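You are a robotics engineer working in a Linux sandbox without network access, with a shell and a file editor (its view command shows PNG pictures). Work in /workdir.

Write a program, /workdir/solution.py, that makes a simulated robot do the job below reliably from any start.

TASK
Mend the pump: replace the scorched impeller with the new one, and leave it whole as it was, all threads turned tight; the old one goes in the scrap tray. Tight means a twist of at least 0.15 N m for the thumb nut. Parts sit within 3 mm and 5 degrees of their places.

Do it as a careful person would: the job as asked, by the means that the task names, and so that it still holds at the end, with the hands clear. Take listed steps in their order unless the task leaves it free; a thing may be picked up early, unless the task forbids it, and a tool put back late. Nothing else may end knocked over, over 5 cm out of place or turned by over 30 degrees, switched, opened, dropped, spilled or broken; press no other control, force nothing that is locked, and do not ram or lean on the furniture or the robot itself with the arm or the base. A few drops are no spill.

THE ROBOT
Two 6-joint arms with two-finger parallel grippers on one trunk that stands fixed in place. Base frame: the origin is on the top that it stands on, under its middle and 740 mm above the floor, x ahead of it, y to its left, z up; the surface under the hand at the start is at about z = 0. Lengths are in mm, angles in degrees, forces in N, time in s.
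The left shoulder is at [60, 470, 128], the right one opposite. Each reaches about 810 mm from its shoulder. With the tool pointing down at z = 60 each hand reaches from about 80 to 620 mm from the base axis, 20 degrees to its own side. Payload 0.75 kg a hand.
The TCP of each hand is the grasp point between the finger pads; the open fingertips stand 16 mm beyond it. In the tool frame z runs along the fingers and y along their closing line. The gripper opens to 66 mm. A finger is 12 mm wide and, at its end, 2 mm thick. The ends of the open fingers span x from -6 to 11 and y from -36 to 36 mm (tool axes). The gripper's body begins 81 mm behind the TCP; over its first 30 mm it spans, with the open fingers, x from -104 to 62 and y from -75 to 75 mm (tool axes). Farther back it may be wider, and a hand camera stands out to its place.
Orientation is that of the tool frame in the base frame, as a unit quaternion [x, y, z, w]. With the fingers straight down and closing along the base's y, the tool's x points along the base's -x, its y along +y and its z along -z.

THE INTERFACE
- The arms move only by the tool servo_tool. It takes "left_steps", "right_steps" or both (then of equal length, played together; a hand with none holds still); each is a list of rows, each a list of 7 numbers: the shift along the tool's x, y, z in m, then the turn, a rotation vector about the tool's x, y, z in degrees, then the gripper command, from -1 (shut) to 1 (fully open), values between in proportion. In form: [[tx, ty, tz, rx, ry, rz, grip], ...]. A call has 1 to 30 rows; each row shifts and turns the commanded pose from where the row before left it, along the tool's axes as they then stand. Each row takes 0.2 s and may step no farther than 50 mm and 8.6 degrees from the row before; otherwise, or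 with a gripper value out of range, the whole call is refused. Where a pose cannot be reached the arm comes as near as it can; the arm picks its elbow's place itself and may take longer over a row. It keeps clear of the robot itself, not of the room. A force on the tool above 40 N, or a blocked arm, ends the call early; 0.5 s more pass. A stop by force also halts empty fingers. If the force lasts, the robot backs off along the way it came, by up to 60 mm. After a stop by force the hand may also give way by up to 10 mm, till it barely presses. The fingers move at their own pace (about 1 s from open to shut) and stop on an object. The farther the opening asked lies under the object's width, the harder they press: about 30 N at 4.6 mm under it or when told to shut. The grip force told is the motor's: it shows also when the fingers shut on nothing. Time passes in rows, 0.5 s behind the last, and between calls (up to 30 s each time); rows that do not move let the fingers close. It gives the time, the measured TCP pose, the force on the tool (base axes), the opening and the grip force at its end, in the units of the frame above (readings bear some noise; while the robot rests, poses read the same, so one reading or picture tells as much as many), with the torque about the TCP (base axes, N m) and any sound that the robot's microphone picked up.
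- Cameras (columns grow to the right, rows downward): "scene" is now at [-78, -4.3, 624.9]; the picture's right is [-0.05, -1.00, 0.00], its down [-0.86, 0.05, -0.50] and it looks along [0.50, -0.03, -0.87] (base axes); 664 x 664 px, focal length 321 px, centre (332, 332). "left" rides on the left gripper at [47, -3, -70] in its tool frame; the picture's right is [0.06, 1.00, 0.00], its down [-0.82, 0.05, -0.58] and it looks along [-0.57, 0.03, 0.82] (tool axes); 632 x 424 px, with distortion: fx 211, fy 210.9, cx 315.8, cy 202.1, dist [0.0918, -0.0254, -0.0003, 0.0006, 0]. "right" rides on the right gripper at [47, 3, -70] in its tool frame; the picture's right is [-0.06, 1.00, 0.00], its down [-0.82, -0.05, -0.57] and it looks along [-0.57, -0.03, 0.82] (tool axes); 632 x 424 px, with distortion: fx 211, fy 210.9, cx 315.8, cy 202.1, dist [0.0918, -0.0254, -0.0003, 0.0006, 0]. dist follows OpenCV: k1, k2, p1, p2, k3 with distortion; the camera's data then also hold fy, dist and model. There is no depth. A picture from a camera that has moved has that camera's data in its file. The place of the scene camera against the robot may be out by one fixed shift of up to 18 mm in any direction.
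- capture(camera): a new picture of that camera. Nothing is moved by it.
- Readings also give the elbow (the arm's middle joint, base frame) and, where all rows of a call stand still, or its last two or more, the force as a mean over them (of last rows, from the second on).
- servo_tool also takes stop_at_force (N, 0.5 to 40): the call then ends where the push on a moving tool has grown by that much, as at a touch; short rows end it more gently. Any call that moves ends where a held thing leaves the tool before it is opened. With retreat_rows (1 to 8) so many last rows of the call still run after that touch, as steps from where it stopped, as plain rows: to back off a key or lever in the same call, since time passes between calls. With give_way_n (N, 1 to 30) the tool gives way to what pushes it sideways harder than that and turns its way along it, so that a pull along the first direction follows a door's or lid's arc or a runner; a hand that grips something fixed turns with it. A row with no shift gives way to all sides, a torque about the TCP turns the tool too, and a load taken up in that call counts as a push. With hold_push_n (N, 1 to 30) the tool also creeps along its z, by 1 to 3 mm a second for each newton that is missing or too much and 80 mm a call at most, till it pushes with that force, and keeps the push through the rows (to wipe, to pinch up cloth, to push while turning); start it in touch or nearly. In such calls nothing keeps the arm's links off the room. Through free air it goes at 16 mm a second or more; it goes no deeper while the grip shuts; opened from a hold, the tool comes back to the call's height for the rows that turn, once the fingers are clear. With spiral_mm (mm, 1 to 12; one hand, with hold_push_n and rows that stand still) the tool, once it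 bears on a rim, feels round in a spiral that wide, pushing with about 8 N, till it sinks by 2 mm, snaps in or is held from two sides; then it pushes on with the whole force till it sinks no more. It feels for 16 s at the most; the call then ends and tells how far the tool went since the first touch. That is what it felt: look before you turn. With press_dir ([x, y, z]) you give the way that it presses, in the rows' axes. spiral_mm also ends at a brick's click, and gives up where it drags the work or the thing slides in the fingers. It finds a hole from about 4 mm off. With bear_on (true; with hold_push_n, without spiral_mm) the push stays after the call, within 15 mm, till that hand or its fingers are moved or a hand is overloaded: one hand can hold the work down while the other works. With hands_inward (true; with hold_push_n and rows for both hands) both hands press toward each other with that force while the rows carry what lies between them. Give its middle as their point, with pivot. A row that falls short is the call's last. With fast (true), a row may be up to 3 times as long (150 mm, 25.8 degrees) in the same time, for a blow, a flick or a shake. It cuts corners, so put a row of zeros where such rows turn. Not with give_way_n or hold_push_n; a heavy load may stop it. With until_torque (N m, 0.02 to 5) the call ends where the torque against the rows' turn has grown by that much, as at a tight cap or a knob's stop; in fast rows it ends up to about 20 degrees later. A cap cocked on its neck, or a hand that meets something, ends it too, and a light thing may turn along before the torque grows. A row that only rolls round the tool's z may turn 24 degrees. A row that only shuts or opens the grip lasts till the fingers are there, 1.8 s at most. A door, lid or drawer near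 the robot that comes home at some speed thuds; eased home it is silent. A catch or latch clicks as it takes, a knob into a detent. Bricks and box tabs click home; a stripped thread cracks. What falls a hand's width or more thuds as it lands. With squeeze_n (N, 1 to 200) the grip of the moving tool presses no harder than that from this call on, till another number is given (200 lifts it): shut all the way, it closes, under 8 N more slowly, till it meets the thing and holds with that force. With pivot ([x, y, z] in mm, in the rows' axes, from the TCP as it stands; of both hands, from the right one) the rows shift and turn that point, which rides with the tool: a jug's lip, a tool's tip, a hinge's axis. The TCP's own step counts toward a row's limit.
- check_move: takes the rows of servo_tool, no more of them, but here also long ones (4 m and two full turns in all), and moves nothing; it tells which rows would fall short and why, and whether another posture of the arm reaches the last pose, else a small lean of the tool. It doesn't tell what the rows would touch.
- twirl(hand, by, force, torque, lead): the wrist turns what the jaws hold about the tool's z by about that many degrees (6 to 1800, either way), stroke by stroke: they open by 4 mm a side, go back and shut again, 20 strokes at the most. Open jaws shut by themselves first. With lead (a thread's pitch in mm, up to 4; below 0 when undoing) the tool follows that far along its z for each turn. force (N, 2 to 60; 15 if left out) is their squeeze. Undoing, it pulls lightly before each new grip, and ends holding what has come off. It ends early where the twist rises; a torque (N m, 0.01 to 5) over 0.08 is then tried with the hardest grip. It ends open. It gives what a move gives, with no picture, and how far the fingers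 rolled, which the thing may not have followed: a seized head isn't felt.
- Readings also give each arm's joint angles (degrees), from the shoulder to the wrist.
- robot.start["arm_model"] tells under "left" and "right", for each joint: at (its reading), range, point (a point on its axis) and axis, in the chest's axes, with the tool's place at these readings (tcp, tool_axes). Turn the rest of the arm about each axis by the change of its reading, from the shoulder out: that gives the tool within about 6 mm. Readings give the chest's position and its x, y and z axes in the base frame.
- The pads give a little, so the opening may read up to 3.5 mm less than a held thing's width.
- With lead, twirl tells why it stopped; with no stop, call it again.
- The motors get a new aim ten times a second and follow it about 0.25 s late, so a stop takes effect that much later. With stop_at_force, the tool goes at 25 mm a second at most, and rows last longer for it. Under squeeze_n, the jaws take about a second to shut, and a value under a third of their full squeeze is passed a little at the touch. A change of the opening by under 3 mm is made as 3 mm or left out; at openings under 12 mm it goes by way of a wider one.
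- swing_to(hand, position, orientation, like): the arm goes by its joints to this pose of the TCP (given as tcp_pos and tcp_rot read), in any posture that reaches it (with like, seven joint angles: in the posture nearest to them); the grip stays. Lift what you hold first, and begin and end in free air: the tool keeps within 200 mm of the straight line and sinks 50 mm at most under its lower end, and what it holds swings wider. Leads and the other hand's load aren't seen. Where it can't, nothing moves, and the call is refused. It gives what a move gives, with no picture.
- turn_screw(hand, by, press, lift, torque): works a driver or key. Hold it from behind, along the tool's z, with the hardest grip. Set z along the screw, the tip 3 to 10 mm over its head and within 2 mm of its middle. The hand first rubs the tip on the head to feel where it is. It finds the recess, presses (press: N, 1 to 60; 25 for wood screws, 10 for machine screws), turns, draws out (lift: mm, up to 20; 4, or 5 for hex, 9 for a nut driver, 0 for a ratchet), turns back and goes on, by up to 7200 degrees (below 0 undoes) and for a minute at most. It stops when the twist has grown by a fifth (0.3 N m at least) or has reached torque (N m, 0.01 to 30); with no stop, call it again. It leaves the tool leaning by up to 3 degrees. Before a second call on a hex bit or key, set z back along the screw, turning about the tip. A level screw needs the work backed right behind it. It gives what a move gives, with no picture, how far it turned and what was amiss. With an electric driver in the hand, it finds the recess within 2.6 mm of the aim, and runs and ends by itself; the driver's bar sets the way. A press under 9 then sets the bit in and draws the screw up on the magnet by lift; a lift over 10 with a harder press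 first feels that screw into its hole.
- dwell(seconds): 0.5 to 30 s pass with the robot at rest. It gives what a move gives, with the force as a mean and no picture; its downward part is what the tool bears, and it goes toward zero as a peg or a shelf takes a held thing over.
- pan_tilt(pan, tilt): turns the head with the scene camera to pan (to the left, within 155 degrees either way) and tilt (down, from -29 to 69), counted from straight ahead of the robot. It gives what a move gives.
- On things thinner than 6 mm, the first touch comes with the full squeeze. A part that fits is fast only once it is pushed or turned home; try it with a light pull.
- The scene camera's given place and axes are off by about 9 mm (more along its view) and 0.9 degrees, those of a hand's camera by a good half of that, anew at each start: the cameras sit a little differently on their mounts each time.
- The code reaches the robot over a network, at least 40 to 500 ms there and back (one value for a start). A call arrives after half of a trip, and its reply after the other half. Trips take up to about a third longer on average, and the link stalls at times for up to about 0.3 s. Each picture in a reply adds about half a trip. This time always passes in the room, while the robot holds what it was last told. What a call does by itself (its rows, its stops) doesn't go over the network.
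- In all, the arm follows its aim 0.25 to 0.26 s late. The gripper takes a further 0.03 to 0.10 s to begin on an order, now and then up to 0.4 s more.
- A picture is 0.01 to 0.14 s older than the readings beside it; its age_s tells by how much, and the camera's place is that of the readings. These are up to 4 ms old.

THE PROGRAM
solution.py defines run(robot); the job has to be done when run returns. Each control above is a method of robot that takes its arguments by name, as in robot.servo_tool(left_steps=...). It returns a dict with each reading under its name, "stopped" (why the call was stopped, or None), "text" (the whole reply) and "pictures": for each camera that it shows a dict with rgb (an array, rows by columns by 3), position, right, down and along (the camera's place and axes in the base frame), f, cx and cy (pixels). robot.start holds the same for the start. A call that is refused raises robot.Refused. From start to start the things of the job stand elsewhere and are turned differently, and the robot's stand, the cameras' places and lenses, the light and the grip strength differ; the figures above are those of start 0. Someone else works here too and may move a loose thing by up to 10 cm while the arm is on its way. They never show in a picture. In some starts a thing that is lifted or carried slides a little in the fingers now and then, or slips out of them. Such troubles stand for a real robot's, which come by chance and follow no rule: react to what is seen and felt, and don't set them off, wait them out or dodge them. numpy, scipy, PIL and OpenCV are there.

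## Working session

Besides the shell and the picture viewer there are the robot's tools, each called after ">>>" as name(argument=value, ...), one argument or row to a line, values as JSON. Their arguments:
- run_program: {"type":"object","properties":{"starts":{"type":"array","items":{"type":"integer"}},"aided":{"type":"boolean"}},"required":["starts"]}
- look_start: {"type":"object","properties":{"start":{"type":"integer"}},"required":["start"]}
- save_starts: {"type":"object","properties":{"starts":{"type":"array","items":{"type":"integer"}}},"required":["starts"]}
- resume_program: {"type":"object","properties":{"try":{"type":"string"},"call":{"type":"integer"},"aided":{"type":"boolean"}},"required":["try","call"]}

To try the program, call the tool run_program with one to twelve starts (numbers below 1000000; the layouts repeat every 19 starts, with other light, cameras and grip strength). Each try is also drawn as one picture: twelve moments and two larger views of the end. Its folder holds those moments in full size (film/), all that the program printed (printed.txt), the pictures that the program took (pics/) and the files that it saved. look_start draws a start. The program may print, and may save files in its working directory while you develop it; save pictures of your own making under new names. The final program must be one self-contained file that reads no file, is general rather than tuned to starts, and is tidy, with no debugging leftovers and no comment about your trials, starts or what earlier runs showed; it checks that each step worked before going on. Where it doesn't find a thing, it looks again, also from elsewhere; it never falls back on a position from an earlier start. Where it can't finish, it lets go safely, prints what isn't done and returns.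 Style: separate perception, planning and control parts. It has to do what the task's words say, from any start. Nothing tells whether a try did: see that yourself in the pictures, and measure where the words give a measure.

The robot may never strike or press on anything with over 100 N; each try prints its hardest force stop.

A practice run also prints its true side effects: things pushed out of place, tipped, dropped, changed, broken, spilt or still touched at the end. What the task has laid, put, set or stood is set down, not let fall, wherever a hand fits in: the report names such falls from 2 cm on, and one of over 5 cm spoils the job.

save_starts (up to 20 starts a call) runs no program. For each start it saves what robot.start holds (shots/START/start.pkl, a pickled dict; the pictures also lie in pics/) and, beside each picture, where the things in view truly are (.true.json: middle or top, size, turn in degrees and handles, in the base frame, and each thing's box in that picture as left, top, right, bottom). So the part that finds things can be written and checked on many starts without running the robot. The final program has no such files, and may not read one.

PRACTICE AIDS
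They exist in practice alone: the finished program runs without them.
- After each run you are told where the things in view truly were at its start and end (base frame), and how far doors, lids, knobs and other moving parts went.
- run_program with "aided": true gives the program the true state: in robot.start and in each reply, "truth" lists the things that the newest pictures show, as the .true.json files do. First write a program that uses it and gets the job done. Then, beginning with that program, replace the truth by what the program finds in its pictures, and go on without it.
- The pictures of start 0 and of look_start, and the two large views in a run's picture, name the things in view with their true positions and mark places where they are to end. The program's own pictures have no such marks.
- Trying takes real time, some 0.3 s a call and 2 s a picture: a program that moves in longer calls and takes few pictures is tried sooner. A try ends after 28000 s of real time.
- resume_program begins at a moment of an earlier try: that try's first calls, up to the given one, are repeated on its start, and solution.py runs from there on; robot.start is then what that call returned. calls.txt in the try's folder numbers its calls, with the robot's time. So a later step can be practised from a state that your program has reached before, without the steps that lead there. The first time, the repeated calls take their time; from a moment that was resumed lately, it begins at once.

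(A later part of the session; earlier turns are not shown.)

```bash
cd /workdir; for r in 64 56; do echo == $r; awk '/===== 6/,/===== 7/' runs/026_start$r/trace.txt | awk '/PRESS_HOME/,0' | grep -E "push|REPLY|PRINT|HOLDS|PRESS|INSERT" | sed -E 's/ +/ /g' | cut -c1-130 | head -75; done
```

```text
== 64
[345 t618 p93] PRESS_HOME
[346 t619 p93] push [ 0. 0. -2.5] [0 0 0] l tip [273.72 16.34 90.78] F[-0.3 2. 14.2] gap 42.8
[347 t620 p93] push [ 0. 0. -1.5] [0 0 0] l tip [273.73 16.29 90.78] F[-0.4 2.9 16.8] gap 42.8
[348 t621 p93] push [ 0. 0. -1.5] [0 0 0] l tip [273.76 16.26 90.76] F[-1. 3. 16.3] gap 42.8
[349 t622 p93] push [ 0. 0. -1.5] [0 0 0] l tip [273.76 16.31 90.79] F[-1.9 4.1 17.9] gap 42.8
[349 t622 p93] HOLDS_FAST
[351 t624 p93] push [0. 0. 1.5] [0 0 0] l tip [273.57 16.3 91.17] F[ 0.2 -0.1 1.4] gap 42.8
[352 t625 p93] push [0. 0. 1.5] [0 0 0] l tip [273.07 16.64 91.57] F[ 0.2 1. -2.7] gap 42.8
[353 t626 p93] push [0. 0. 1.5] [0 0 0] l tip [273.07 16.63 92.07] F[ 0.3 -0.9 -2.8] gap 42.8
[354 t626 p93] push [0. 0. 1.5] [0 0 0] l tip [273.23 16.67 93.97] F[-0.3 1.8 -1.8] gap 42.8
[355 t628 p93] push [0. 0. 1.5] [0 0 0] l tip [273.14 16.57 94.78] F[-0.8 1.6 -2.5] gap 42.8
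[356 t628 p93] push [ 0. 0. -2.5] [0 0 0] l tip [273.24 16.47 94.97] F[-0.2 0.9 -1.5] gap 42.8
[357 t629 p93] push [ 0. 0. -2.5] [0 0 0] l tip [273.44 16.14 95.07] F[0.1 0.5 1. ] gap 42.8
[358 t630 p93] push [ 0. 0. -2.5] [0 0 0] l tip [273.53 16.15 94.97] F[-1.3 2.2 2.6] gap 42.8
[359 t631 p93] push [ 0. 0. -2.5] [0 0 0] l tip [273.59 16. 92.77] F[-0.3 0.3 1.2] gap 42.8
[360 t632 p93] push [ 0. 0. -2.5] [0 0 0] l tip [273.38 15.93 91.56] F[-1.1 1. 1.9] gap 42.8
[361 t633 p93] push [ 0. 0. -2.5] [0 0 0] l tip [273.32 16.09 91.08] F[-1.2 2.6 11.1] gap 42.8
[362 t634 p93] push [ 0. 0. -2.5] [0 0 0] l tip [273.33 16.17 91.08] F[-0.5 2.2 11.9] gap 42.8
[363 t635 p93] push [ 0. 0. -2.5] [0 0 0] l tip [273.38 16.18 90.97] F[-2.8 3.6 14.4] gap 42.8
[364 t636 p93] push [ 0. 0.18 -2.5 ] [0 0 0] l tip [273.41 16.11 90.97] F[-2.4 5.6 16.2] gap 42.8
[365 t637 p93] push [ 0. 0.78 -1.5 ] [0 0 0] l tip [273.44 16.17 90.96] F[-1.7 4.6 16.9] gap 42.8
[366 t638 p93] push [ 0. 0.48 -1.5 ] [0 0 0] l tip [273.46 16.21 90.98] F[-2.1 2. 16.8] gap 42.8
[367 t639 p93] push [ 0. 0. -1.5] [0 0 0] l tip [273.46 16.19 90.98] F[-2.4 2.9 16.9] gap 42.8
[368 t640 p93] push [ 0. 0. -1.5] [0 0 0] l tip [273.57 16.14 90.88] F[-3.8 6. 19.3] gap 42.8
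[369 t641 p93] push [-0.24 0.9 -1.5 ] [0 0 0] l tip [273.6 16.1 90.88] F[-4. 4.9 19.3] gap 42.8
[370 t642 p93] push [-0.3 0.57 -1.5 ] [0 0 0] l tip [273.55 16.1 90.8 ] F[-1.8 2.9 19.5] gap 42.8
[371 t643 p93] push [ 0. 0. -1.5] [0 0 0] l tip [274.13 16.21 90.3 ] F[-1.9 2.9 20. ] gap 42.8
[372 t644 p93] push [ 0. 0. -1.5] [0 0 0] l tip [274.14 16.16 90.31] F[-2.2 3.9 23. ] gap 42.8
[372 t644 p93] HOLDS_FAST
[374 t645 p93] push [0. 0. 1.5] [0 0 0] l tip [273.67 16.22 91.59] F[-0.4 0.3 3.2] gap 42.8
[375 t646 p93] push [0. 0. 1.5] [0 0 0] l tip [273.46 16.23 92.41] F[ 0. -0.3 -2.4] gap 42.8
[376 t647 p93] push [0. 0. 1.5] [0 0 0] l tip [273.37 16.24 92.69] F[ 0.2 -3.3 -3.2] gap 42.8
[377 t648 p93] push [0. 0. 1.5] [0 0 0] l tip [273.63 16.38 93.89] F[ 0.1 -1.6 -3.2] gap 42.8
[378 t649 p93] push [0. 0. 1.5] [0 0 0] l tip [273.53 16.29 95.6 ] F[-0.3 -0.9 -3.2] gap 42.8
[379 t650 p93] push [ 0. 0. -2.5] [0 0 0] l tip [273.52 16.3 95.9 ] F[-0.2 -0.8 -0.8] gap 42.8
[380 t651 p93] push [ 0. 0. -2.5] [0 0 0] l tip [273.72 16.1 95.88] F[0.3 0. 0.5] gap 42.8
[381 t652 p93] push [ 0. 0. -2.5] [0 0 0] l tip [273.74 16.05 94.7 ] F[ 0.2 -0.2 2.4] gap 42.8
[382 t653 p93] push [ 0. 0. -2.5] [0 0 0] l tip [273.77 16.12 93.3 ] F[-0.6 0.6 3.1] gap 42.8
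[383 t654 p93] push [ 0. 0. -2.5] [0 0 0] l tip [273.77 15.96 91.89] F[-0.2 1.3 5.1] gap 42.8
[384 t655 p93] push [ 0. 0. -2.5] [0 0 0] l tip [273.8 16.18 91.19] F[-1.6 2.3 11.9] gap 42.8
[385 t656 p93] push [ 0. 0. -2.5] [0 0 0] l tip [273.82 16.14 91.21] F[-1. 3.1 12.5] gap 42.8
[386 t657 p93] push [ 0. 0.03 -2.5 ] [0 0 0] l tip [273.86 16.19 91.11] F[-2.7 4.7 14.5] gap 43.0
[387 t658 p93] push [ 0. 0.51 -2.5 ] [0 0 0] l tip [273.85 16.27 91.1 ] F[-1. 4.6 15.6] gap 43.0
[388 t658 p93] push [ 0. 0.48 -2.5 ] [0 0 0] l tip [273.92 16.24 91.11] F[-2.1 3.8 18.1] gap 43.0
[389 t660 p93] push [ 0. 0.24 -2.5 ] [0 0 0] l tip [273.94 16.19 91.2 ] F[-3. 5.2 19.8] gap 43.0
[390 t660 p93] push [ 0. 0.66 -2.5 ] [0 0 0] l tip [273.98 16.29 91.33] F[-2.7 3.7 22.2] gap 43.0
[391 t661 p93] push [ 0. 0.21 -1.5 ] [0 0 0] l tip [273.98 16.28 91.34] F[-2.7 4.5 22.9] gap 43.0
[392 t662 p93] push [ 0. 0.45 -1.5 ] [0 0 0] l tip [274. 16.25 91.44] F[-3.6 5.1 24.9] gap 43.0
[393 t663 p93] push [-0.18 0.63 -1.5 ] [0 0 0] l tip [273.93 16.11 91.61] F[-2.4 4.4 25.5] gap 43.0
[393 t663 p93] HOLDS_FAST
[395 t665 p93] push [0. 0. 1.5] [0 0 0] l tip [273.49 16.19 92.33] F[ 0.6 -2.1 1.1] gap 43.0
[396 t666 p93] push [0. 0. 1.5] [0 0 0] l tip [273.38 16.21 92.63] F[ 0.5 -2.9 -1.9] gap 43.0
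[397 t667 p93] push [0. 0. 1.5] [0 0 0] l tip [273.57 16.09 94.04] F[-0.4 -1.6 -4.1] gap 43.0
[398 t668 p93] push [0. 0. 1.5] [0 0 0] l tip [273.54 16.11 94.44] F[ 0.3 -1.7 -3.7] gap 43.0
[399 t669 p93] push [0. 0. 1.5] [0 0 0] l tip [273.44 16.21 95.83] F[-0.2 -0.9 -2.5] gap 43.0
[400 t670 p93] push [ 0. 0. -2.5] [0 0 0] l tip [273.53 16.14 96.04] F[-0.3 -1.1 -1. ] gap 43.0
[401 t671 p93] push [ 0. 0. -2.5] [0 0 0] l tip [273.77 16.03 96.03] F[ 1.9 -1.3 0.6] gap 43.0
[402 t672 p93] push [ 0. 0. -2.5] [0 0 0] l tip [273.97 16.03 94.71] F[ 1.8 -1.7 1.1] gap 43.0
[403 t673 p93] push [ 0. 0. -2.5] [0 0 0] l tip [273.78 16.01 94.02] F[-0.3 0.9 1.5] gap 43.0
[404 t674 p93] push [ 0. 0. -2.5] [0 0 0] l tip [273.89 16.09 91.85] F[-0.7 -0.8 8.9] gap 43.0
[405 t674 p93] push [ 0. 0. -2.5] [0 0 0] l tip [273.94 16.15 91.85] F[-0.1 -0.9 10.3] gap 43.0
[406 t675 p93] push [ 0. 0. -2.5] [0 0 0] l tip [273.93 16.11 91.75] F[-0.9 2.7 11.9] gap 43.0
[407 t676 p93] push [ 0. 0. -2.5] [0 0 0] l tip [273.96 16.06 91.76] F[-1.5 3.8 14.9] gap 43.0
[408 t677 p93] push [ 0. 0.24 -2.5 ] [0 0 0] l tip [273.97 16.14 91.85] F[-2.8 3.9 16.5] gap 43.0
[409 t678 p93] push [ 0. 0.27 -2.5 ] [0 0 0] l tip [274.05 16.09 91.98] F[-1.8 3.4 17.6] gap 43.0
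[410 t679 p93] push [ 0. 0.12 -2.5 ] [0 0 0] l tip [274.03 16.17 92.09] F[-2.5 4.1 20.9] gap 43.0
[411 t680 p93] push [ 0. 0.33 -2.5 ] [0 0 0] l tip [274.07 16.22 92.18] F[-3.3 4.9 21.7] gap 43.0
[412 t681 p93] push [-0.09 0.57 -2.5 ] [0 0 0] l tip [274.09 16.05 92.41] F[-3.8 5.3 23.7] gap 43.0
[413 t682 p93] push [-0.24 0.69 -2.5 ] [0 0 0] l tip [274.15 16.05 92.52] F[-2.5 8.4 24.5] gap 42.8
[414 t683 p93] push [ 0. 1.62 -1.5 ] [0 0 0] l tip [274.2 16.11 92.62] F[-3.9 6.4 26.2] gap 42.8
[415 t684 p93] push [-0.27 1.02 -1.5 ] [0 0 0] l tip [274.23 16.18 92.84] F[-2.8 3.7 28.7] gap 42.8
[416 t685 p93] push [ 0. 0.21 -1.5 ] [0 0 0] l tip [274.35 16.18 92.83] F[-4.8 4.6 30.7] gap 42.8
[416 t685 p93] HOLDS_FAST
[418 t687 p93] push [0. 0. 1.5] [0 0 0] l tip [274.06 16.29 95.04] F[-0.3 2. -1.9] gap 42.8
[419 t688 p93] push [0. 0. 1.5] [0 0 0] l tip [274.05 16.31 95.24] F[-0.3 0.1 -1.4] gap 42.8
== 56
[401 t732 p104] PRESS_HOME
[402 t734 p104] push [ 0. 0. -2.5] [0 0 0] l tip [277.99 17.96 90.71] F[0.2 0.7 6. ] gap 42.6
[403 t735 p104] push [ 0. 0. -2.5] [0 0 0] l tip [278. 17.94 90.6 ] F[-1.4 0.7 10.7] gap 42.6
[404 t736 p104] push [ 0. 0. -2.5] [0 0 0] l tip [278.01 17.94 90.6 ] F[-2.8 3.9 13.2] gap 42.6
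[405 t737 p104] push [ 0. 0.27 -1.5 ] [0 0 0] l tip [278.01 17.96 90.5 ] F[-2.3 5.7 16.3] gap 42.6
[406 t738 p104] push [ 0. 0.81 -1.5 ] [0 0 0] l tip [277.96 17.95 90.42] F[-2.4 3.7 17.4] gap 42.6
[406 t738 p104] HOLDS_FAST
[408 t740 p104] push [0. 0. 1.5] [0 0 0] l tip [278.02 18.16 91. ] F[-1.5 1.7 0.5] gap 42.6
[409 t741 p104] push [0. 0. 1.5] [0 0 0] l tip [277.93 18.36 91.98] F[-0.7 1.9 -1.8] gap 42.6
[410 t742 p104] push [0. 0. 1.5] [0 0 0] l tip [278.01 18.1 92.4 ] F[-0.6 1.1 -1.6] gap 42.6
[411 t743 p104] push [0. 0. 1.5] [0 0 0] l tip [278.1 18.29 93.61] F[-1.3 2.7 -2.7] gap 42.6
[412 t744 p104] push [0. 0. 1.5] [0 0 0] l tip [278. 18.11 95.22] F[-1.4 2.7 -2.7] gap 42.6
[413 t745 p104] push [ 0. 0. -2.5] [0 0 0] l tip [278.02 18.08 95.51] F[ 0.3 0.4 -0.3] gap 42.6
[414 t746 p104] push [ 0. 0. -2.5] [0 0 0] l tip [278.11 17.8 94.69] F[-1.1 -0.8 1.9] gap 42.6
[415 t748 p104] push [ 0. 0. -2.5] [0 0 0] l tip [277.93 18.04 92.5 ] F[ 1.8 -1.8 1.8] gap 42.6
[416 t749 p104] push [ 0. 0. -2.5] [0 0 0] l tip [277.69 17.97 91.1 ] F[ 1.2 -1.1 5. ] gap 42.6
[417 t750 p104] push [ 0. 0. -2.5] [0 0 0] l tip [277.68 17.99 90.9 ] F[-0.5 1.5 7.6] gap 42.6
[418 t751 p104] push [ 0. 0. -2.5] [0 0 0] l tip [277.74 17.93 90.71] F[-0.8 1.7 13.3] gap 42.6
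[419 t752 p104] push [ 0. 0. -2.5] [0 0 0] l tip [277.75 18.01 90.68] F[-0.6 2.9 12.8] gap 42.6
[420 t753 p104] push [ 0. 0. -2.5] [0 0 0] l tip [277.75 17.91 90.6 ] F[-2.5 4.4 15.1] gap 42.6
[421 t754 p104] push [ 0. 0.42 -2.5 ] [0 0 0] l tip [277.77 17.89 90.6 ] F[-2.9 6.6 16.5] gap 42.6
[422 t755 p104] push [ 0. 1.08 -1.5 ] [0 0 0] l tip [277.99 17.88 90.32] F[-2. 3.5 18. ] gap 42.6
[423 t756 p104] push [ 0. 0.15 -1.5 ] [0 0 0] l tip [277.98 17.9 90.22] F[-3. 4.2 17.9] gap 42.6
[424 t757 p104] push [ 0. 0.36 -1.5 ] [0 0 0] l tip [277.94 17.9 90.32] F[-2.6 3.3 19.2] gap 42.6
[425 t758 p104] push [ 0. 0.09 -1.5 ] [0 0 0] l tip [277.94 17.88 90.33] F[-1.9 3.2 19.5] gap 42.6
[426 t759 p104] push [ 0. 0.06 -1.5 ] [0 0 0] l tip [277.95 17.84 90.41] F[-3.4 5.2 21.3] gap 42.6
[426 t759 p104] HOLDS_FAST
[428 t761 p104] push [0. 0. 1.5] [0 0 0] l tip [278.02 17.84 91.04] F[-1. 0.9 2.1] gap 42.6
[429 t762 p104] push [0. 0. 1.5] [0 0 0] l tip [277.93 17.92 91.55] F[-1.4 0.2 -0.9] gap 42.6
[430 t764 p104] push [0. 0. 1.5] [0 0 0] l tip [278. 17.76 91.93] F[ 0.7 -0.6 -2.3] gap 42.6
[431 t764 p104] push [0. 0. 1.5] [0 0 0] l tip [278.09 17.89 93.04] F[-0.4 -0.1 -3.4] gap 42.6
[432 t766 p104] push [0. 0. 1.5] [0 0 0] l tip [278.01 18.07 93.53] F[-0.8 -0.6 -2.1] gap 42.6
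[433 t766 p104] push [ 0. 0. -2.5] [0 0 0] l tip [277.9 18.09 93.93] F[-0.4 2.2 -0.4] gap 42.6
[434 t768 p104] push [ 0. 0. -2.5] [0 0 0] l tip [278. 18.09 93.93] F[ 0.4 -1.1 0. ] gap 42.6
[435 t769 p104] push [ 0. 0. -2.5] [0 0 0] l tip [278.02 17.97 93.63] F[0.4 0.2 2.6] gap 42.6
[436 t770 p104] push [ 0. 0. -2.5] [0 0 0] l tip [277.94 17.69 92.03] F[-0.2 -0.2 2.5] gap 42.6
[437 t771 p104] push [ 0. 0. -2.5] [0 0 0] l tip [277.95 17.83 90.94] F[-0.8 2.5 8.3] gap 42.6
[438 t772 p104] push [ 0. 0. -2.5] [0 0 0] l tip [277.97 17.82 90.46] F[-1.8 1.9 12.7] gap 42.6
[439 t773 p104] push [ 0. 0. -2.5] [0 0 0] l tip [277.99 17.62 90.45] F[-1. 1.4 12.2] gap 42.6
[440 t774 p104] push [ 0. 0. -2.5] [0 0 0] l tip [277.91 17.61 90.45] F[-1.6 2.2 15.3] gap 42.6
[441 t775 p104] push [ 0. 0. -2.5] [0 0 0] l tip [277.96 17.66 90.54] F[-1.2 2.6 17.9] gap 42.9
[442 t776 p104] push [ 0. 0. -2.5] [0 0 0] l tip [277.89 17.58 90.67] F[-2.4 4.1 19.3] gap 42.9
[443 t777 p104] push [ 0. 0.33 -2.5 ] [0 0 0] l tip [277.92 17.62 90.76] F[-3.5 5. 21.5] gap 42.9
[444 t778 p104] push [-0.15 0.6 -1.5 ] [0 0 0] l tip [277.95 17.53 90.86] F[-3. 4.8 22.5] gap 42.9
[445 t779 p104] push [ 0. 0.54 -1.5 ] [0 0 0] l tip [277.87 17.6 90.97] F[-2.3 4. 22.5] gap 42.9
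[446 t780 p104] push [ 0. 0.3 -1.5] [0 0 0] l tip [277.92 17.53 90.97] F[-3.3 3.9 24.3] gap 42.9
[447 t781 p104] push [-0.09 0.27 -1.5 ] [0 0 0] l tip [277.9 17.52 91.08] F[-3.5 5.5 25.9] gap 42.9
[447 t781 p104] HOLDS_FAST
[449 t783 p104] push [0. 0. 1.5] [0 0 0] l tip [278.1 17.41 92.19] F[ 0.8 -1.1 3.8] gap 42.9
[450 t784 p104] push [0. 0. 1.5] [0 0 0] l tip [278.11 17.38 92.18] F[ 0.7 -0.2 2. ] gap 42.9
[451 t785 p104] push [0. 0. 1.5] [0 0 0] l tip [278.11 17.38 92.38] F[-0.2 -0.7 -0.4] gap 42.9
[452 t786 p104] push [0. 0. 1.5] [0 0 0] l tip [278.11 17.49 92.68] F[ 0. -0.5 -0.9] gap 42.9
[453 t788 p104] push [0. 0. 1.5] [0 0 0] l tip [278.11 17.49 92.96] F[ 0. -1.3 -2.7] gap 42.9
[454 t788 p104] push [0. 0. 1.5] [0 0 0] l tip [277.98 17.64 93.37] F[ 1.1 -1.4 -2.9] gap 42.9
[455 t790 p104] push [0. 0. 1.5] [0 0 0] l tip [277.81 17.66 94.67] F[ 0. -1.1 -3.2] gap 42.9
[456 t791 p104] push [0. 0. 1.5] [0 0 0] l tip [277.91 17.76 95.97] F[-0.1 0. -2.6] gap 42.9
[457 t792 p104] push [ 0. 0. -2.5] [0 0 0] l tip [277.81 17.88 97.07] F[-0.1 -0.9 -0.7] gap 42.9
[458 t793 p104] push [ 0. 0. -2.5] [0 0 0] l tip [278.01 17.55 97.17] F[ 0.7 -0.6 1.4] gap 42.9
[459 t794 p104] push [ 0. 0. -2.5] [0 0 0] l tip [278.01 17.52 96.78] F[ 0.2 -0.2 2.1] gap 42.9
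[460 t795 p104] push [ 0. 0. -2.5] [0 0 0] l tip [278.01 17.44 94.77] F[ 0.8 -0.3 2.3] gap 42.9
[461 t796 p104] push [ 0. 0. -2.5] [0 0 0] l tip [277.81 17.49 93.08] F[-0.3 -0.7 2.5] gap 42.9
[462 t797 p104] push [ 0. 0. -2.5] [0 0 0] l tip [278. 17.61 91.96] F[0. 0.8 6.4] gap 42.9
[463 t798 p104] push [ 0. 0. -2.5] [0 0 0] l tip [278.04 17.53 91.97] F[-1.9 1.7 12.1] gap 42.9
[464 t799 p104] push [ 0. 0. -2.5] [0 0 0] l tip [278.07 17.48 91.87] F[-0.8 2.2 13. ] gap 42.9
[465 t800 p104] push [ 0. 0. -2.5] [0 0 0] l tip [278.01 17.48 91.8 ] F[-2.5 4.8 15.1] gap 42.9
[466 t801 p104] push [ 0. 0.54 -2.5 ] [0 0 0] l tip [278.03 17.49 91.7 ] F[-1.8 4.7 15.3] gap 42.9
[467 t802 p104] push [ 0. 0.51 -2.5 ] [0 0 0] l tip [277.99 17.44 91.82] F[-1.4 1.5 18.5] gap 42.9
[468 t803 p104] push [ 0. 0. -2.5] [0 0 0] l tip [278.02 17.43 91.9 ] F[-1.2 2.1 20.1] gap 42.9
[469 t804 p104] push [ 0. 0. -2.5] [0 0 0] l tip [278.04 17.37 91.92] F[-3.2 4.9 22. ] gap 42.9
[470 t805 p104] push [-0.06 0.57 -2.5 ] [0 0 0] l tip [278.04 17.44 92.02] F[-3.7 6.2 23.8] gap 42.9
[471 t807 p104] push [-0.21 0.96 -2.5 ] [0 0 0] l tip [277.98 17.41 92.15] F[-4.2 5.3 25.1] gap 42.9
[472 t808 p104] push [-0.36 0.69 -1.5 ] [0 0 0] l tip [278.01 17.38 92.25] F[-3.6 5.1 27.2] gap 42.9
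[473 t809 p104] push [-0.18 0.63 -1.5 ] [0 0 0] l tip [277.94 17.4 92.46] F[-3.7 5.4 27.3] gap 42.9
[474 t810 p104] push [-0.21 0.72 -1.5 ] [0 0 0] l tip [277.98 17.34 92.58] F[-2.3 2.9 29.9] gap 42.9
[474 t810 p104] HOLDS_FAST
```

```bash
cd /workdir; wc -l src/*.py; cat cfg.py; cat mk.sh; cat src/6_job.py
```

```text
  148 src/1_geometry.py
  250 src/2_models.py
  329 src/3_perception.py
  254 src/4_control.py
  299 src/5_planning.py
  684 src/6_job.py
 1964 total
RESUME, LAST, TRIES, LEAVE = None, 99, 6, True
#!/bin/bash
# mk.sh [extra files]: prog.py is the bare program, solution.py the program plus extras
cat /workdir/src/[1-9]_*.py > /workdir/prog.py
cat /workdir/prog.py "$@" > /workdir/solution.py
# ========================================================================================= the job

ROUGH, FINE = (1., 1.5, 1.2, 2.), (.55, .8, .8, 1.)
STROKE = 96             # the roll of one stroke on a nut
SNAG = 9                # a pull of so many N is more than a loose part takes
HEAVY = 16              # a little more than this pull lifts the motor
FAST = 7                # a push fit that bears this pull has snapped on
TIGHT = .25             # N m beyond the wrist's friction


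class Bench:
    """Finds, takes, carries and puts things, and keeps the world up to date."""

    def __init__(self, robot):
        self.robot, self.world = robot, World()
        self.hands = [Hand(robot, 'left'), Hand(robot, 'right')]
        self.scene_shift = np.zeros(3)

    # ---- getting about

    def travel(self, hand, goal, *ignored):
        hand.follow(plan_way(hand, goal, self.world.blocks(hand.load, *ignored)))

    def rest(self, hand):
        if hand.parked:
            return
        goal = at(270, 390 * hand.outward) @ tool_at(230, 0)
        if self.world.pump is None:
            hand.move(goal)
        else:
            self.travel(hand, goal)
        hand.parked = True

    def engage(self, hand):
        """Clears the bench for this hand. Before its first work it is calibrated on the pump."""
        for other in self.hands:
            if other is not hand:
                self.rest(other)
        if not hand.calibrated:
            self.calibrate(hand)
            self.hover_over_pump(hand)

    def calibrate(self, hand):
        for roll in (0, 50, -100):
            if roll:
                hand.move(hand.pose @ at(yaw=roll))
            hand.calibrate()
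            if hand.calibrated:
                return
        raise Trouble(f'the {hand.side} camera does not make out its fingers')

    def hover_over_pump(self, hand):
        """Looks at the pump from above, or from as near as the hand gets, and corrects the hand by it."""
        top = max(block.top for block in self.world.blocks())
        views = [at(*self.world.pump[:2, 3]) @ at(y=hand.outward * aside) @ tool_at(top + height, yaw)
                 for aside in (0, 60, 120, 180) for height in (45, 25) for yaw in (0, 180, 30, -30)]
        for view in itertools.islice(filter(hand.reaches, views), 0, 8, 2):
            self.travel(hand, view)
            if self.fix(hand, hand.look(), leeway=70):
                return
        raise PumpLost('the pump is not seen from above')

    # ---- seeing

    def scene(self):
        view = View(self.robot.capture(camera='scene')['pictures']['scene'])
        view.pose = shifted(view.pose, self.scene_shift)
        return view

    def head_turns(self):
        """Scene views, one after the other, each with the head turned elsewhere."""
        yield self.scene()
        for pan, tilt in ((0, 58), (25, 55), (-25, 55), (0, 58)):
            self.robot.pan_tilt(pan=pan, tilt=tilt)
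            yield self.scene()

    def survey(self):
        """Finds mat, pump, tray and new impeller, and gives the hand that suits the pump best."""
        world = self.world
        for hand in self.hands:
            self.rest(hand)
        for view in self.head_turns():
            mat = find_mat(view)
            if mat:
                world.mat, world.mat_half = mat
                pump = find_pump(view, world.pump_shape(), lambda point: world.inset(point) > 0)
                if pump.holds(.5, 60):
                    break
        else:
            raise Trouble('the pump is not found')
        world.pump = at(*pump.pose[:2, 3], 0, yaw_of(pump.pose))
        hand = max(self.hands, key=lambda h: ease(h, [raised(world.pump @ seat, 70) for seat in NUT_SEATS]))
        self.engage(hand)
        world.pump = shifted(world.pump, -hand.shift * [1, 1, 0])
        hand.shift = hand.shift * [0, 0, 1]
        self.scene_shift = world.pump[:3, 3] - pump.pose[:3, 3]
        view.pose = shifted(view.pose, self.scene_shift)
        world.mat, world.mat_half = find_mat(view)
        for thing in (world.tray, world.new):
            thing.pose = next(iter(self.candidates(view, thing)), None)
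        world.clutter = clutter(view)
        return hand

    def relocate_pump(self):
        """Looks for the pump all around its last place."""
        world = self.world
        for hand in self.hands:
            self.rest(hand)
        for view in self.head_turns():
            fit = find_pump_near(view, world.pump_shape(), world.pump)
            if fit.holds(.5, 40):
                top = view.on_level(view.project(apply(fit.pose, MOTOR_CENTRE)), MOTOR_CENTRE[2])[0]
                pump = at(*top[:2], 0, yaw_of(fit.pose))
                if not within(offset(pump, world.pump), (15, 1, 1, 6)):
                    world.pump = pump
                return
        raise Trouble('the pump is not found')

    def fix(self, hand, view, unsure=None, leeway=0):
        """Corrects the hand's pose, and the view's, by the pump in the view."""
        shape, pump = self.world.pump_shape(unsure), self.world.pump
        fit = track_pump(view, shape, pump, leeway)
        if not leeway and not fit.holds(.6, 40):
            fit = best_of([fit, track_pump(view, shape, pump, 30)])
        if fit.holds(.5, 30):
            hand.correct(pump @ inv(fit.pose) @ hand.pose)
            view.pose = hand.pose @ hand.mount
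        return fit.holds(.5, 30)

    def see_pump(self, hand, unsure=None, leeway=0):
        view = self.see_load(hand) if hand.load else hand.look()
        if not self.fix(hand, view, unsure, leeway):
            raise PumpLost('the pump is not seen clearly')
        return view

    def see_load(self, hand):
        """Measures how the load sits in the fingers. Gives the view, with the load masked."""
        view, part = hand.look(), hand.load.part
        fit = track_part(view, part, hand.load_pose, (2, 3, 3, 3))
        if not fit.holds(.65):
            slid = [hand.pose @ at(z=depth) @ hand.hold for depth in np.arange(0, part.height - part.hold, 5)]
            fit = best_of([fit, *(track_part(view, part, T, (6, 6, 15, 15), leeway=20) for T in slid)])
        if not fit.holds(.45):
            raise Mishap(f'the {part.name} is not seen in the fingers')
        hand.hold = inv(hand.pose) @ fit.pose
        view.hide(part.shape, fit.pose)
        return view

    def candidates(self, view, thing):
        """Where the view shows the thing's colour and no other known thing is; the likeliest first."""
        world = self.world
        others = [world.pose_of(other) for other in world.things if other is not thing and other.part is thing.part]
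        for other in world.things:
            if other.seat is not None:
                view.hide(other.part.shape, world.pose_of(other))
        view.hide(MOTOR, world.pump)
        places = [T for T in colour_places(view, thing.part) if world.within_bounds(T[:3, 3])
                  and all(pose is None or apart(T, pose) > 20 for pose in others)]
        last = world.pump if thing.pose is None else thing.pose
        return sorted(places, key=lambda T: apart(T, last) - 2 * min(0, world.inset(T[:3, 3])))

    def spot(self, hand, thing):
        """Looks for a loose thing from where the hand is, and notes its pose if it is found."""
        view, part = self.see_load(hand) if hand.load else hand.look(), thing.part
        seen = view.hidden.copy()
        places = self.candidates(view, thing)[:3]
        view.hidden = seen
        if thing.pose is not None and all(apart(place, thing.pose) > 15 for place in places):
            places.append(part.stood(thing.pose))
        for place in places:
            fit = find_part(view, part, place)
            if fit.holds(.55, 20) and colour_share(view, part, fit.pose) > .4:
                thing.pose = fit.pose
                return True
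        return False

    def search(self, thing):
        """Finds a thing that is not where it was: by the scene camera, then from above."""
        world = self.world
        for hand in self.hands:
            if not hand.load:
                self.rest(hand)
        last = world.pump if thing.pose is None else thing.pose
        grid = [world.mat @ at(x, y) for x in (-160, -40, 80) for y in range(-300, 301, 150)]
        places = self.candidates(self.scene(), thing)[:3] + sorted([last, *grid], key=lambda T: apart(T, last))
        for place in places:
            hand = next((h for h in self.hands if h.load), None) or max(self.hands, key=lambda h: ease(h, [place]))
            self.engage(hand)
            height = MAT_Z + thing.part.height + 55 + thing.part.radius
            views = [at(*place[:2, 3]) @ tool_at(height, yaw) for yaw in range(0, 360, 45)]
            blocks = world.blocks(hand.load)
            views = [raised(T, max(0, lift_needed(apply(T, hand_points(hand)), blocks))) for T in views]
            best = pick_pose(hand, world, views, hand_points(hand), [], 0)
            if best is not None:
                self.travel(hand, views[best])
                if self.spot(hand, thing):
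                    return
        raise Trouble(f'the {thing.part.name} is not found')

    # ---- taking and putting

    def close_in(self, hand, thing, grip, watch):
        """Brings the open fingers round the thing; watch() looks and updates what is known."""
        part = thing.part
        for back, tolerance in ((min(part.height - part.hold + 6, 30), ROUGH), (0, FINE)):
            def goal():
                return self.world.pose_of(thing) @ backed(grip, back)

            hand.move(goal(), step=4)
            for _ in range(5):
                hand.settle(goal(), tolerance)
                if hand.blocked or not back:
                    hand.relax()
                watch()
                if within(offset(hand.pose, goal()), 2 * np.array(tolerance)):
                    break
            else:
                raise Mishap(f'the fingers do not get round the {part.name}')

    def shut_on(self, hand, thing):
        hand.grip(0)
        if abs(hand.gap - thing.part.gap) > 3:
            raise Mishap(f'the fingers shut to {hand.gap} mm on the {thing.part.name}')

    def carry(self, hand, thing, tool):
        """Notes that the thing is in the fingers, which gripped it at this pose of the tool."""
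        hand.load, hand.hold = thing, inv(tool) @ self.world.pose_of(thing)
        thing.seat = thing.pose = None

    def reach_on_pump(self, hand, thing, grip):
        self.engage(hand)
        hand.grip(thing.part.opening)
        self.travel(hand, raised(self.world.pose_of(thing) @ grip, hover_lift(thing.part)))
        self.see_pump(hand, leeway=40)

    def pick_up(self, thing, preferred):
        """Takes a loose thing from the bench, with the preferred hand if it can. Gives the hand."""
        world, part = self.world, thing.part
        if thing.pose is None:
            self.search(thing)
        for _ in range(8):
            for hand in sorted(self.hands, key=lambda h: h is not preferred):
                grip = plan_grip(hand, world, thing)
                if grip is not None:
                    break
            else:
                raise Trouble(f'the {part.name} is out of reach')
            self.engage(hand)
            if hand.gap_order != part.opening:
                hand.grip(part.opening)
            self.travel(hand, thing.pose @ backed(grip, hover_lift(part)), thing)
            if not self.spot(hand, thing):
                self.search(thing)
                continue
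            grip = plan_grip(hand, world, thing)
            if grip is not None and within(offset(backed(hand.pose, -hover_lift(part)), thing.pose @ grip),
                                           (12, 15, 14, 20)):
                break
        else:
            raise Mishap(f'the {part.name} does not stay put')

        def watch():
            view = hand.look()
            fit = levelled(view, part, track_part(view, part, thing.pose, (4, 4, 4, 5), leeway=10))
            if not fit.holds(.5):
                raise Mishap(f'the {part.name} is no longer between the fingers')
            thing.pose = fit.pose

        try:
            self.close_in(hand, thing, grip, watch)
            self.shut_on(hand, thing)
        except Mishap:
            world.avoid(apply(thing.pose @ grip, fingertips(part.opening)))
            raise
        self.carry(hand, thing, hand.pose)
        hand.move(raised(hand.pose, 30), step=6)
        self.see_load(hand)
        return hand

    def fetch(self, thing, hands):
        """Gets a loose thing into one of these hands, gripped from its top.

        It is put down and taken anew if it has to be turned up, or handed over by the other hand.
        """
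        for _ in range(8):
            hand = next((h for h in self.hands if h.load is thing), None) or self.pick_up(thing, hands[0])
            if hand in hands and skew_of(hand.hold) < 20:
                return hand
            self.park(hand, [hand] if hand in hands else self.hands)
        raise Trouble(f'the {thing.part.name} cannot be taken by its top')

    @staticmethod
    def lower(hand, limit):
        """Lowers the load till it bears, or else to the limit. Gives whether it bears."""
        free = [hand.force[2]]
        while hand.load_pose[2, 3] > limit and len(free) < 100:
            if hand.push([0, 0, -2.5]) < 1.5 and hand.force[2] > np.median(free) + 3:
                return True
            free.append(min(hand.force[2], np.median(free) + 2))
        return False

    def set_down(self, hand, place):
        """Lowers the load onto its place, lets go, rises and sees how it lies."""
        thing, part = hand.load, hand.load.part
        hand.move(raised(place, 12) @ inv(hand.hold), step=5)
        if not self.lower(hand, place[2, 3] - 25):
            raise Mishap(f'the {part.name} finds nothing to stand on')
        if hand.load_pose[2, 3] > place[2, 3] + 10:
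            self.world.avoid(place[:3, 3])
            raise Mishap(f'something lies where the {part.name} is to go')
        thing.pose = hand.load_pose
        hand.release(part.opening)
        hand.move(raised(hand.pose, hover_lift(part)), step=6)
        if not self.spot(hand, thing):
            self.search(thing)

    def park(self, hand, hands):
        """Puts the load on a free spot of the mat that these hands reach."""
        world, thing = self.world, hand.load
        spot = plan_parking(world, thing, hands)
        place = None if spot is None else plan_set_down(hand, world, spot, world.blocks(thing))
        if place is None:
            raise Trouble(f'there is no spot to put the {thing.part.name} down')
< truncated lines 337-338 >
...see_load(hand)
        self.set_down(hand, place)

    def insert(self, hand, seat, depth, force):
        """Lowers the load, guided by pictures, till it bears with this force at most depth over its seat."""
        part, goal = hand.load.part, self.world.pump @ seat

        def over(height):
            return raised(goal, height) @ inv(hand.hold)

        self.travel(hand, over(part.entry + 22))
        self.see_pump(hand, leeway=40)
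        hand.settle(over(part.entry + 20), FINE, tries=5)
        self.see_pump(hand)
        hand.move(over(part.entry + 9), step=2)
        friction, stalls = [hand.force[2]], 0
        for _ in range(80):
            self.see_pump(hand)
            miss = offset(goal, hand.load_pose)
            if miss[2] > part.entry + 2:
                friction.append(hand.force[2])
            push, home = hand.force - [0, 0, np.median(friction)], miss[2] < depth
            if home and push[2] > force:
                return
            stalls += not home and push[2] > TOUCH
            if stalls > 24:
                break
            hand.push(*plan_push(part, miss, push, home))
        raise Mishap(f'the {part.name} sticks {miss[2]:.1f} mm over its seat')

    @staticmethod
    def holds_fast(hand):
        """Tries the gripped thing with a light pull."""
        hand.relax()
        start = hand.pose[2, 3]
        for _ in range(10):
            hand.push([0, 0, 1.5])
            if hand.pose[2, 3] > start + 3:
                break
            if -hand.force[2] > FAST:
                return True
        return False

    def press_home(self, hand):
        """Presses the load onto its seat, harder each time, till it holds fast."""
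        for force in (17, 21, 25, 29, 33):
            for _ in range(25):
                hand.push([*giving_way(hand.force), -2.5 if hand.force[2] < force - 5 else -1.5])
                if hand.force[2] > force or 'snap' in hand.heard:
                    break
            if self.holds_fast(hand):
                return
        raise Mishap(f'the {hand.load.part.name} does not snap on')

    def draw_off(self, hand, thing, limit):
        """Pulls the gripped thing up, with limit N at most, till it is clear of the studs.

        A pull that nears the motor's weight is ended with a tug, so that the motor stays behind.
        If the thing holds fast it is let go on its seat. Gives whether it came off.
        """
        start, seat = hand.pose, thing.seat
        for _ in range(50):
            way, pull = offset(start, hand.pose), -hand.force[2]
            if not hand.load and way[2] > 4 and pull < SNAG:
                self.carry(hand, thing, start)
            if pull > (SNAG if hand.load else limit) or not hand.load and way[2] > 9:
                break
            if seat[2, 3] + way[2] > STUD_TOP + 5:
                self.see_load(hand)
                return True
            if hand.load:
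                hand.push([*(giving_way(hand.force) - .4 * way[:2]), 4])
            else:
                hand.push([*-.4 * way[:2], 2.5 if pull < HEAVY else 20])
        hand.move(start, step=3, free=False)
        hand.release(thing.part.opening)
        thing.seat = seat
        return False

    def recover(self):
        """After a mishap: frees the fingers and rises."""
        for hand in self.hands:
            if hand.parked:
                continue
            if not hand.load:
                hand.release(min(max(hand.gap + 10, hand.gap_order), hand.OPEN))
            for lift in (45, 25):
                if hand.reaches(raised(hand.pose, lift)):
                    hand.move(raised(hand.pose, lift), step=4, free=False)
                    break


class Repair(Bench):
    """The steps of the repair. Each starts from the world as it is, so that it can be repeated."""

    worker = None

    def steps(self):
        world = self.world
        return [('find the pump', self.begin),
                *((f'take off nut {i + 1}', self.take_off_nut, nut) for i, nut in enumerate(world.nuts)),
                ('take off the housing', self.take_off_housing),
                ('put the scorched impeller in the tray', self.scrap_old_impeller),
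                ('fit the new impeller', self.fit_new_impeller),
                ('put the housing back', self.fit_housing),
                *((f'tighten nut {i + 1}', self.fit_nut, nut, NUT_SEATS[i]) for i, nut in enumerate(world.nuts)),
                ('check the pump', self.inspect)]

    def attempt(self, step, *arguments, tries=6):
        for remaining in reversed(range(tries)):
            try:
                return step(*arguments)
            except Mishap as mishap:
                if not remaining:
                    raise
                print(f'{mishap}; trying again')
                if isinstance(mishap, Slip):
                    mishap.thing.pose = self.world.landing(mishap.thing)
                try:
                    self.recover()
                    if isinstance(mishap, PumpLost):
                        self.relocate_pump()
                except Mishap as second:
                    print(second)

    def begin(self):
        self.worker = self.survey()

    def hands_for(self, *poses):
        """The hands that can work at these poses, the one that does so most easily first."""
        poses = [raised(T, TIP + 50) for T in poses]
        hands = sorted(self.hands, key=lambda hand: -ease(hand, poses))
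        return [hand for hand in hands if ease(hand, poses) > 8]

    def put_aside(self, thing):
        self.park(self.fetch(thing, [self.worker]), [self.worker])

    # ---- nuts

    def nut_grip(self, hand, seat, way):
        """The grip at the start of a stroke (way: 1 tightens, -1 undoes), in the nut's frame."""
        middle = max((0, 180), key=lambda yaw: hand.spare(self.world.pump @ seat @ tool_at(NUT.hold, yaw))[5])
        return tool_at(NUT.hold, middle + way * STROKE / 2)

    def watch_nut(self, hand, nut):
        """Measures the nut's height over its seat."""
        view = self.see_pump(hand, unsure=nut)
        fit = track_part(view, NUT, self.world.pose_of(nut), (.5, 5, 1, 1))
        if not fit.holds(.5):
            raise Mishap('the nut is not seen on its stud')
        nut.seat = raised(nut.seat, (inv(self.world.pump) @ fit.pose)[2, 3] - nut.seat[2, 3])
        return nut.seat[2, 3] - NUT_SEATS[0][2, 3]

    def reach_nut(self, hand, nut, grip):
        self.reach_on_pump(hand, nut, grip)
        self.close_in(hand, nut, grip, lambda: self.watch_nut(hand, nut))

    def stay_over(self, hand, nut, grip):
        height = self.watch_nut(hand, nut)
        goal = self.world.pose_of(nut) @ grip
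        if abs(offset(hand.pose, goal)[5]) > 5:
            hand.move(goal)
        if not within(offset(hand.pose, goal), (1.3, 1.8, 2, 5)):
            hand.settle(goal, (.8, 1.2, 1.2, 2))
            hand.relax()
        return height

    @staticmethod
    def stroke(way, rate=24):
        """The rows of one stroke on a nut and those of the way back with open fingers."""
        ahead = [(0, 0)] + [(way * rate, 0)] * (STROKE // rate) + [(0, 0)]
        back = [(0, NUT.opening)] + [(-way * 24, NUT.opening)] * (STROKE // 24) + [(0, NUT.opening)]
        return ahead, back

    def take_off_nut(self, nut):
        """Undoes the nut till it rises no more, lifts it off and parks it."""
        hand = self.worker
        if nut.seat is not None:
            grip = self.nut_grip(hand, nut.seat, -1)
            self.reach_nut(hand, nut, grip)
            heights = []
            for _ in range(30):
                hand.roll(2 * sum(self.stroke(-1), []))
                heights.append(self.stay_over(hand, nut, grip))
                if len(heights) > 2 and heights[-1] < heights[-3] + .3:
                    hand.settle(self.world.pose_of(nut) @ grip, FINE)
                    self.shut_on(hand, nut)
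                    if self.draw_off(hand, nut, SNAG):
                        break
                    heights.clear()
            else:
                raise Trouble('a nut does not come off')
        self.put_aside(nut)

    def fit_nut(self, nut, seat):
        hand = self.worker
        grip = self.nut_grip(hand, seat, 1)
        if nut.seat is None:
            self.fetch(nut, [hand])
            hand.hold = hand.hold @ at(yaw=yaw_of(inv(hand.hold) @ inv(grip)))
            self.insert(hand, seat, depth=THREAD_LENGTH + 2, force=3)
            hand.load, nut.seat = None, raised(seat, THREAD_LENGTH)
            hand.roll(sum(self.stroke(1), []))
            hand.relax()
        else:
            self.reach_nut(hand, nut, grip)
        friction = []
        for _ in range(45):
            height = self.stay_over(hand, nut, grip)
            if height > 2:
                hand.roll(2 * sum(self.stroke(1), []))
                continue
            ahead, back = self.stroke(1, rate=8)
            if hand.roll(ahead, until_torque=.15):
                friction.append(hand.twist)
                hand.roll(back)
                continue
            tight = self.tighten(hand, TIGHT + np.clip(np.median(friction or [0]), .04, .1))
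            hand.release(NUT.opening)
            if tight:
                break
        else:
            raise Trouble('a nut does not run down its thread')
        if self.watch_nut(hand, nut) > 1.5:
            raise Trouble('a nut binds over its seat')
        hand.move(raised(hand.pose, hover_lift(NUT)), step=5)

    @staticmethod
    def tighten(hand, twist):
        for _ in range(12):
            hand.roll([(3, 0)])
            if hand.twist > twist:
                return True
        return False

    # ---- housing

    def take_off_housing(self):
        housing = self.world.housing
        if housing.seat is not None:
            self.take_from_pump(self.worker, housing, HEAVY)
        self.put_aside(housing)

    def take_from_pump(self, hand, thing, limit):
        grip = plan_grip(hand, self.world, thing)
        if grip is None:
            raise Trouble(f'the {thing.part.name} is out of reach')
        self.reach_on_pump(hand, thing, grip)
        self.close_in(hand, thing, grip, lambda: self.see_pump(hand))
        self.shut_on(hand, thing)
        if not self.draw_off(hand, thing, limit):
            raise Mishap(f'the {thing.part.name} does not come off')

    def fit_housing(self):
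        hand, housing = self.worker, self.world.housing
        if housing.seat is not None:
            self.take_from_pump(hand, housing, HEAVY)
        self.insert(self.fetch(housing, [hand]), HOUSING_SEAT, depth=2, force=7.5)
        self.leave_on_pump(hand, HOUSING_SEAT)

    def leave_on_pump(self, hand, seat):
        """Lets go of the load and checks that it sits on its seat."""
        thing, part = hand.load, hand.load.part
        hand.release(part.opening)
        thing.seat = seat
        hand.move(raised(hand.pose, hover_lift(part)), step=3)
        view = self.see_pump(hand, unsure=thing)
        fit = track_part(view, part, self.world.pose_of(thing), (2, 3, 3, 3))
        if not fit.holds(.5) or not within(offset(fit.pose, self.world.pose_of(thing)), (2, 2.2, 3.5, 4.5)):
            raise Mishap(f'the {part.name} does not sit on its seat')

    # ---- impellers

    def scrap_old_impeller(self):
        world, old, tray = self.world, self.world.old, self.world.tray
        if tray.pose is None:
            self.search(tray)
        if old.seat is not None:
            at_pump = self.hands_for(world.pose_of(old))
            hand = next((h for h in at_pump if h in self.hands_for(tray.pose)), self.worker)
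            self.take_from_pump(hand, old, 2 * HEAVY)
        elif old.pose is not None:
            self.search(old)
        for _ in range(5):
            if world.in_tray(old):
                return
            hand = self.fetch(old, self.hands_for(tray.pose))
            floor = raised(upright(tray.pose), TRAY_FLOOR)
            place = plan_put(hand, world, turns_of(floor, 90), world.blocks(old, tray))
            if place is None:
                raise Trouble('the tray is out of reach')
            self.travel(hand, raised(place, 45) @ inv(hand.hold))
            if not self.see_tray(hand):
                self.search(tray)
            elif apart(tray.pose, place) < 20:
                self.set_down(hand, shifted(place, tray.pose[:3, 3] + [0, 0, TRAY_FLOOR] - place[:3, 3]))
        raise Mishap('the scorched impeller is not in the tray')

    def see_tray(self, hand):
        view, tray = self.see_load(hand), self.world.tray
        fit = track_part(view, TRAY, upright(tray.pose), (15, 4, .5, 6), leeway=40)
        if fit.holds(.5, 15) and colour_share(view, TRAY, fit.pose) > .5:
            tray.pose = upright(fit.pose)
            return True
        return False

    def fit_new_impeller(self):
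        world, new = self.world, self.world.new
        if new.seat is not None:
            self.take_from_pump(self.worker, new, 2 * HEAVY)
        hand = self.fetch(new, self.hands_for(world.pump @ IMPELLER_SEAT))
        place = plan_put(hand, world, turns_of(world.pump @ IMPELLER_SEAT, 90), [])
        if place is None:
            raise Trouble('the shaft is out of reach')
        seat = inv(world.pump) @ place
        self.insert(hand, seat, depth=4, force=6)
        self.press_home(hand)
        self.leave_on_pump(hand, seat)

    def inspect(self):
        """Tries every nut once more, and sees to it that the scorched impeller still lies in the tray."""
        hand = self.worker
        for nut, seat in zip(self.world.nuts, NUT_SEATS):
            self.reach_nut(hand, nut, self.nut_grip(hand, seat, 1))
            self.shut_on(hand, nut)
            tight = self.tighten(hand, TIGHT + .03)
            hand.release(NUT.opening)
            hand.move(raised(hand.pose, hover_lift(NUT)), step=5)
            if not tight:
                self.fit_nut(nut, seat)
        self.scrap_old_impeller()

    def leave(self):
        """Puts down whatever is still held, right below the hand if need be, and takes the hands clear."""
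        for hand in self.hands:
            with contextlib.suppress(Trouble):
                if hand.load:
                    self.park(hand, [hand])
            try:
                if hand.load:
                    self.lower(hand, MAT_Z - 25)
                    hand.release(hand.load.part.opening)
                if not hand.parked:
                    self.recover()
                    self.rest(hand)
            except Trouble as trouble:
                print(f'The {hand.side} hand is not clear: {trouble}.')


def run(robot):
    repair = Repair(robot)
    steps = repair.steps()
    try:
        while steps:
            repair.attempt(*steps[0][1:])
            steps.pop(0)
        print('The pump is mended.')
    except Trouble as trouble:
        print(f'Giving up: {trouble}. Not done: {"; ".join(step[0] for step in steps)}.')
    repair.leave()
```

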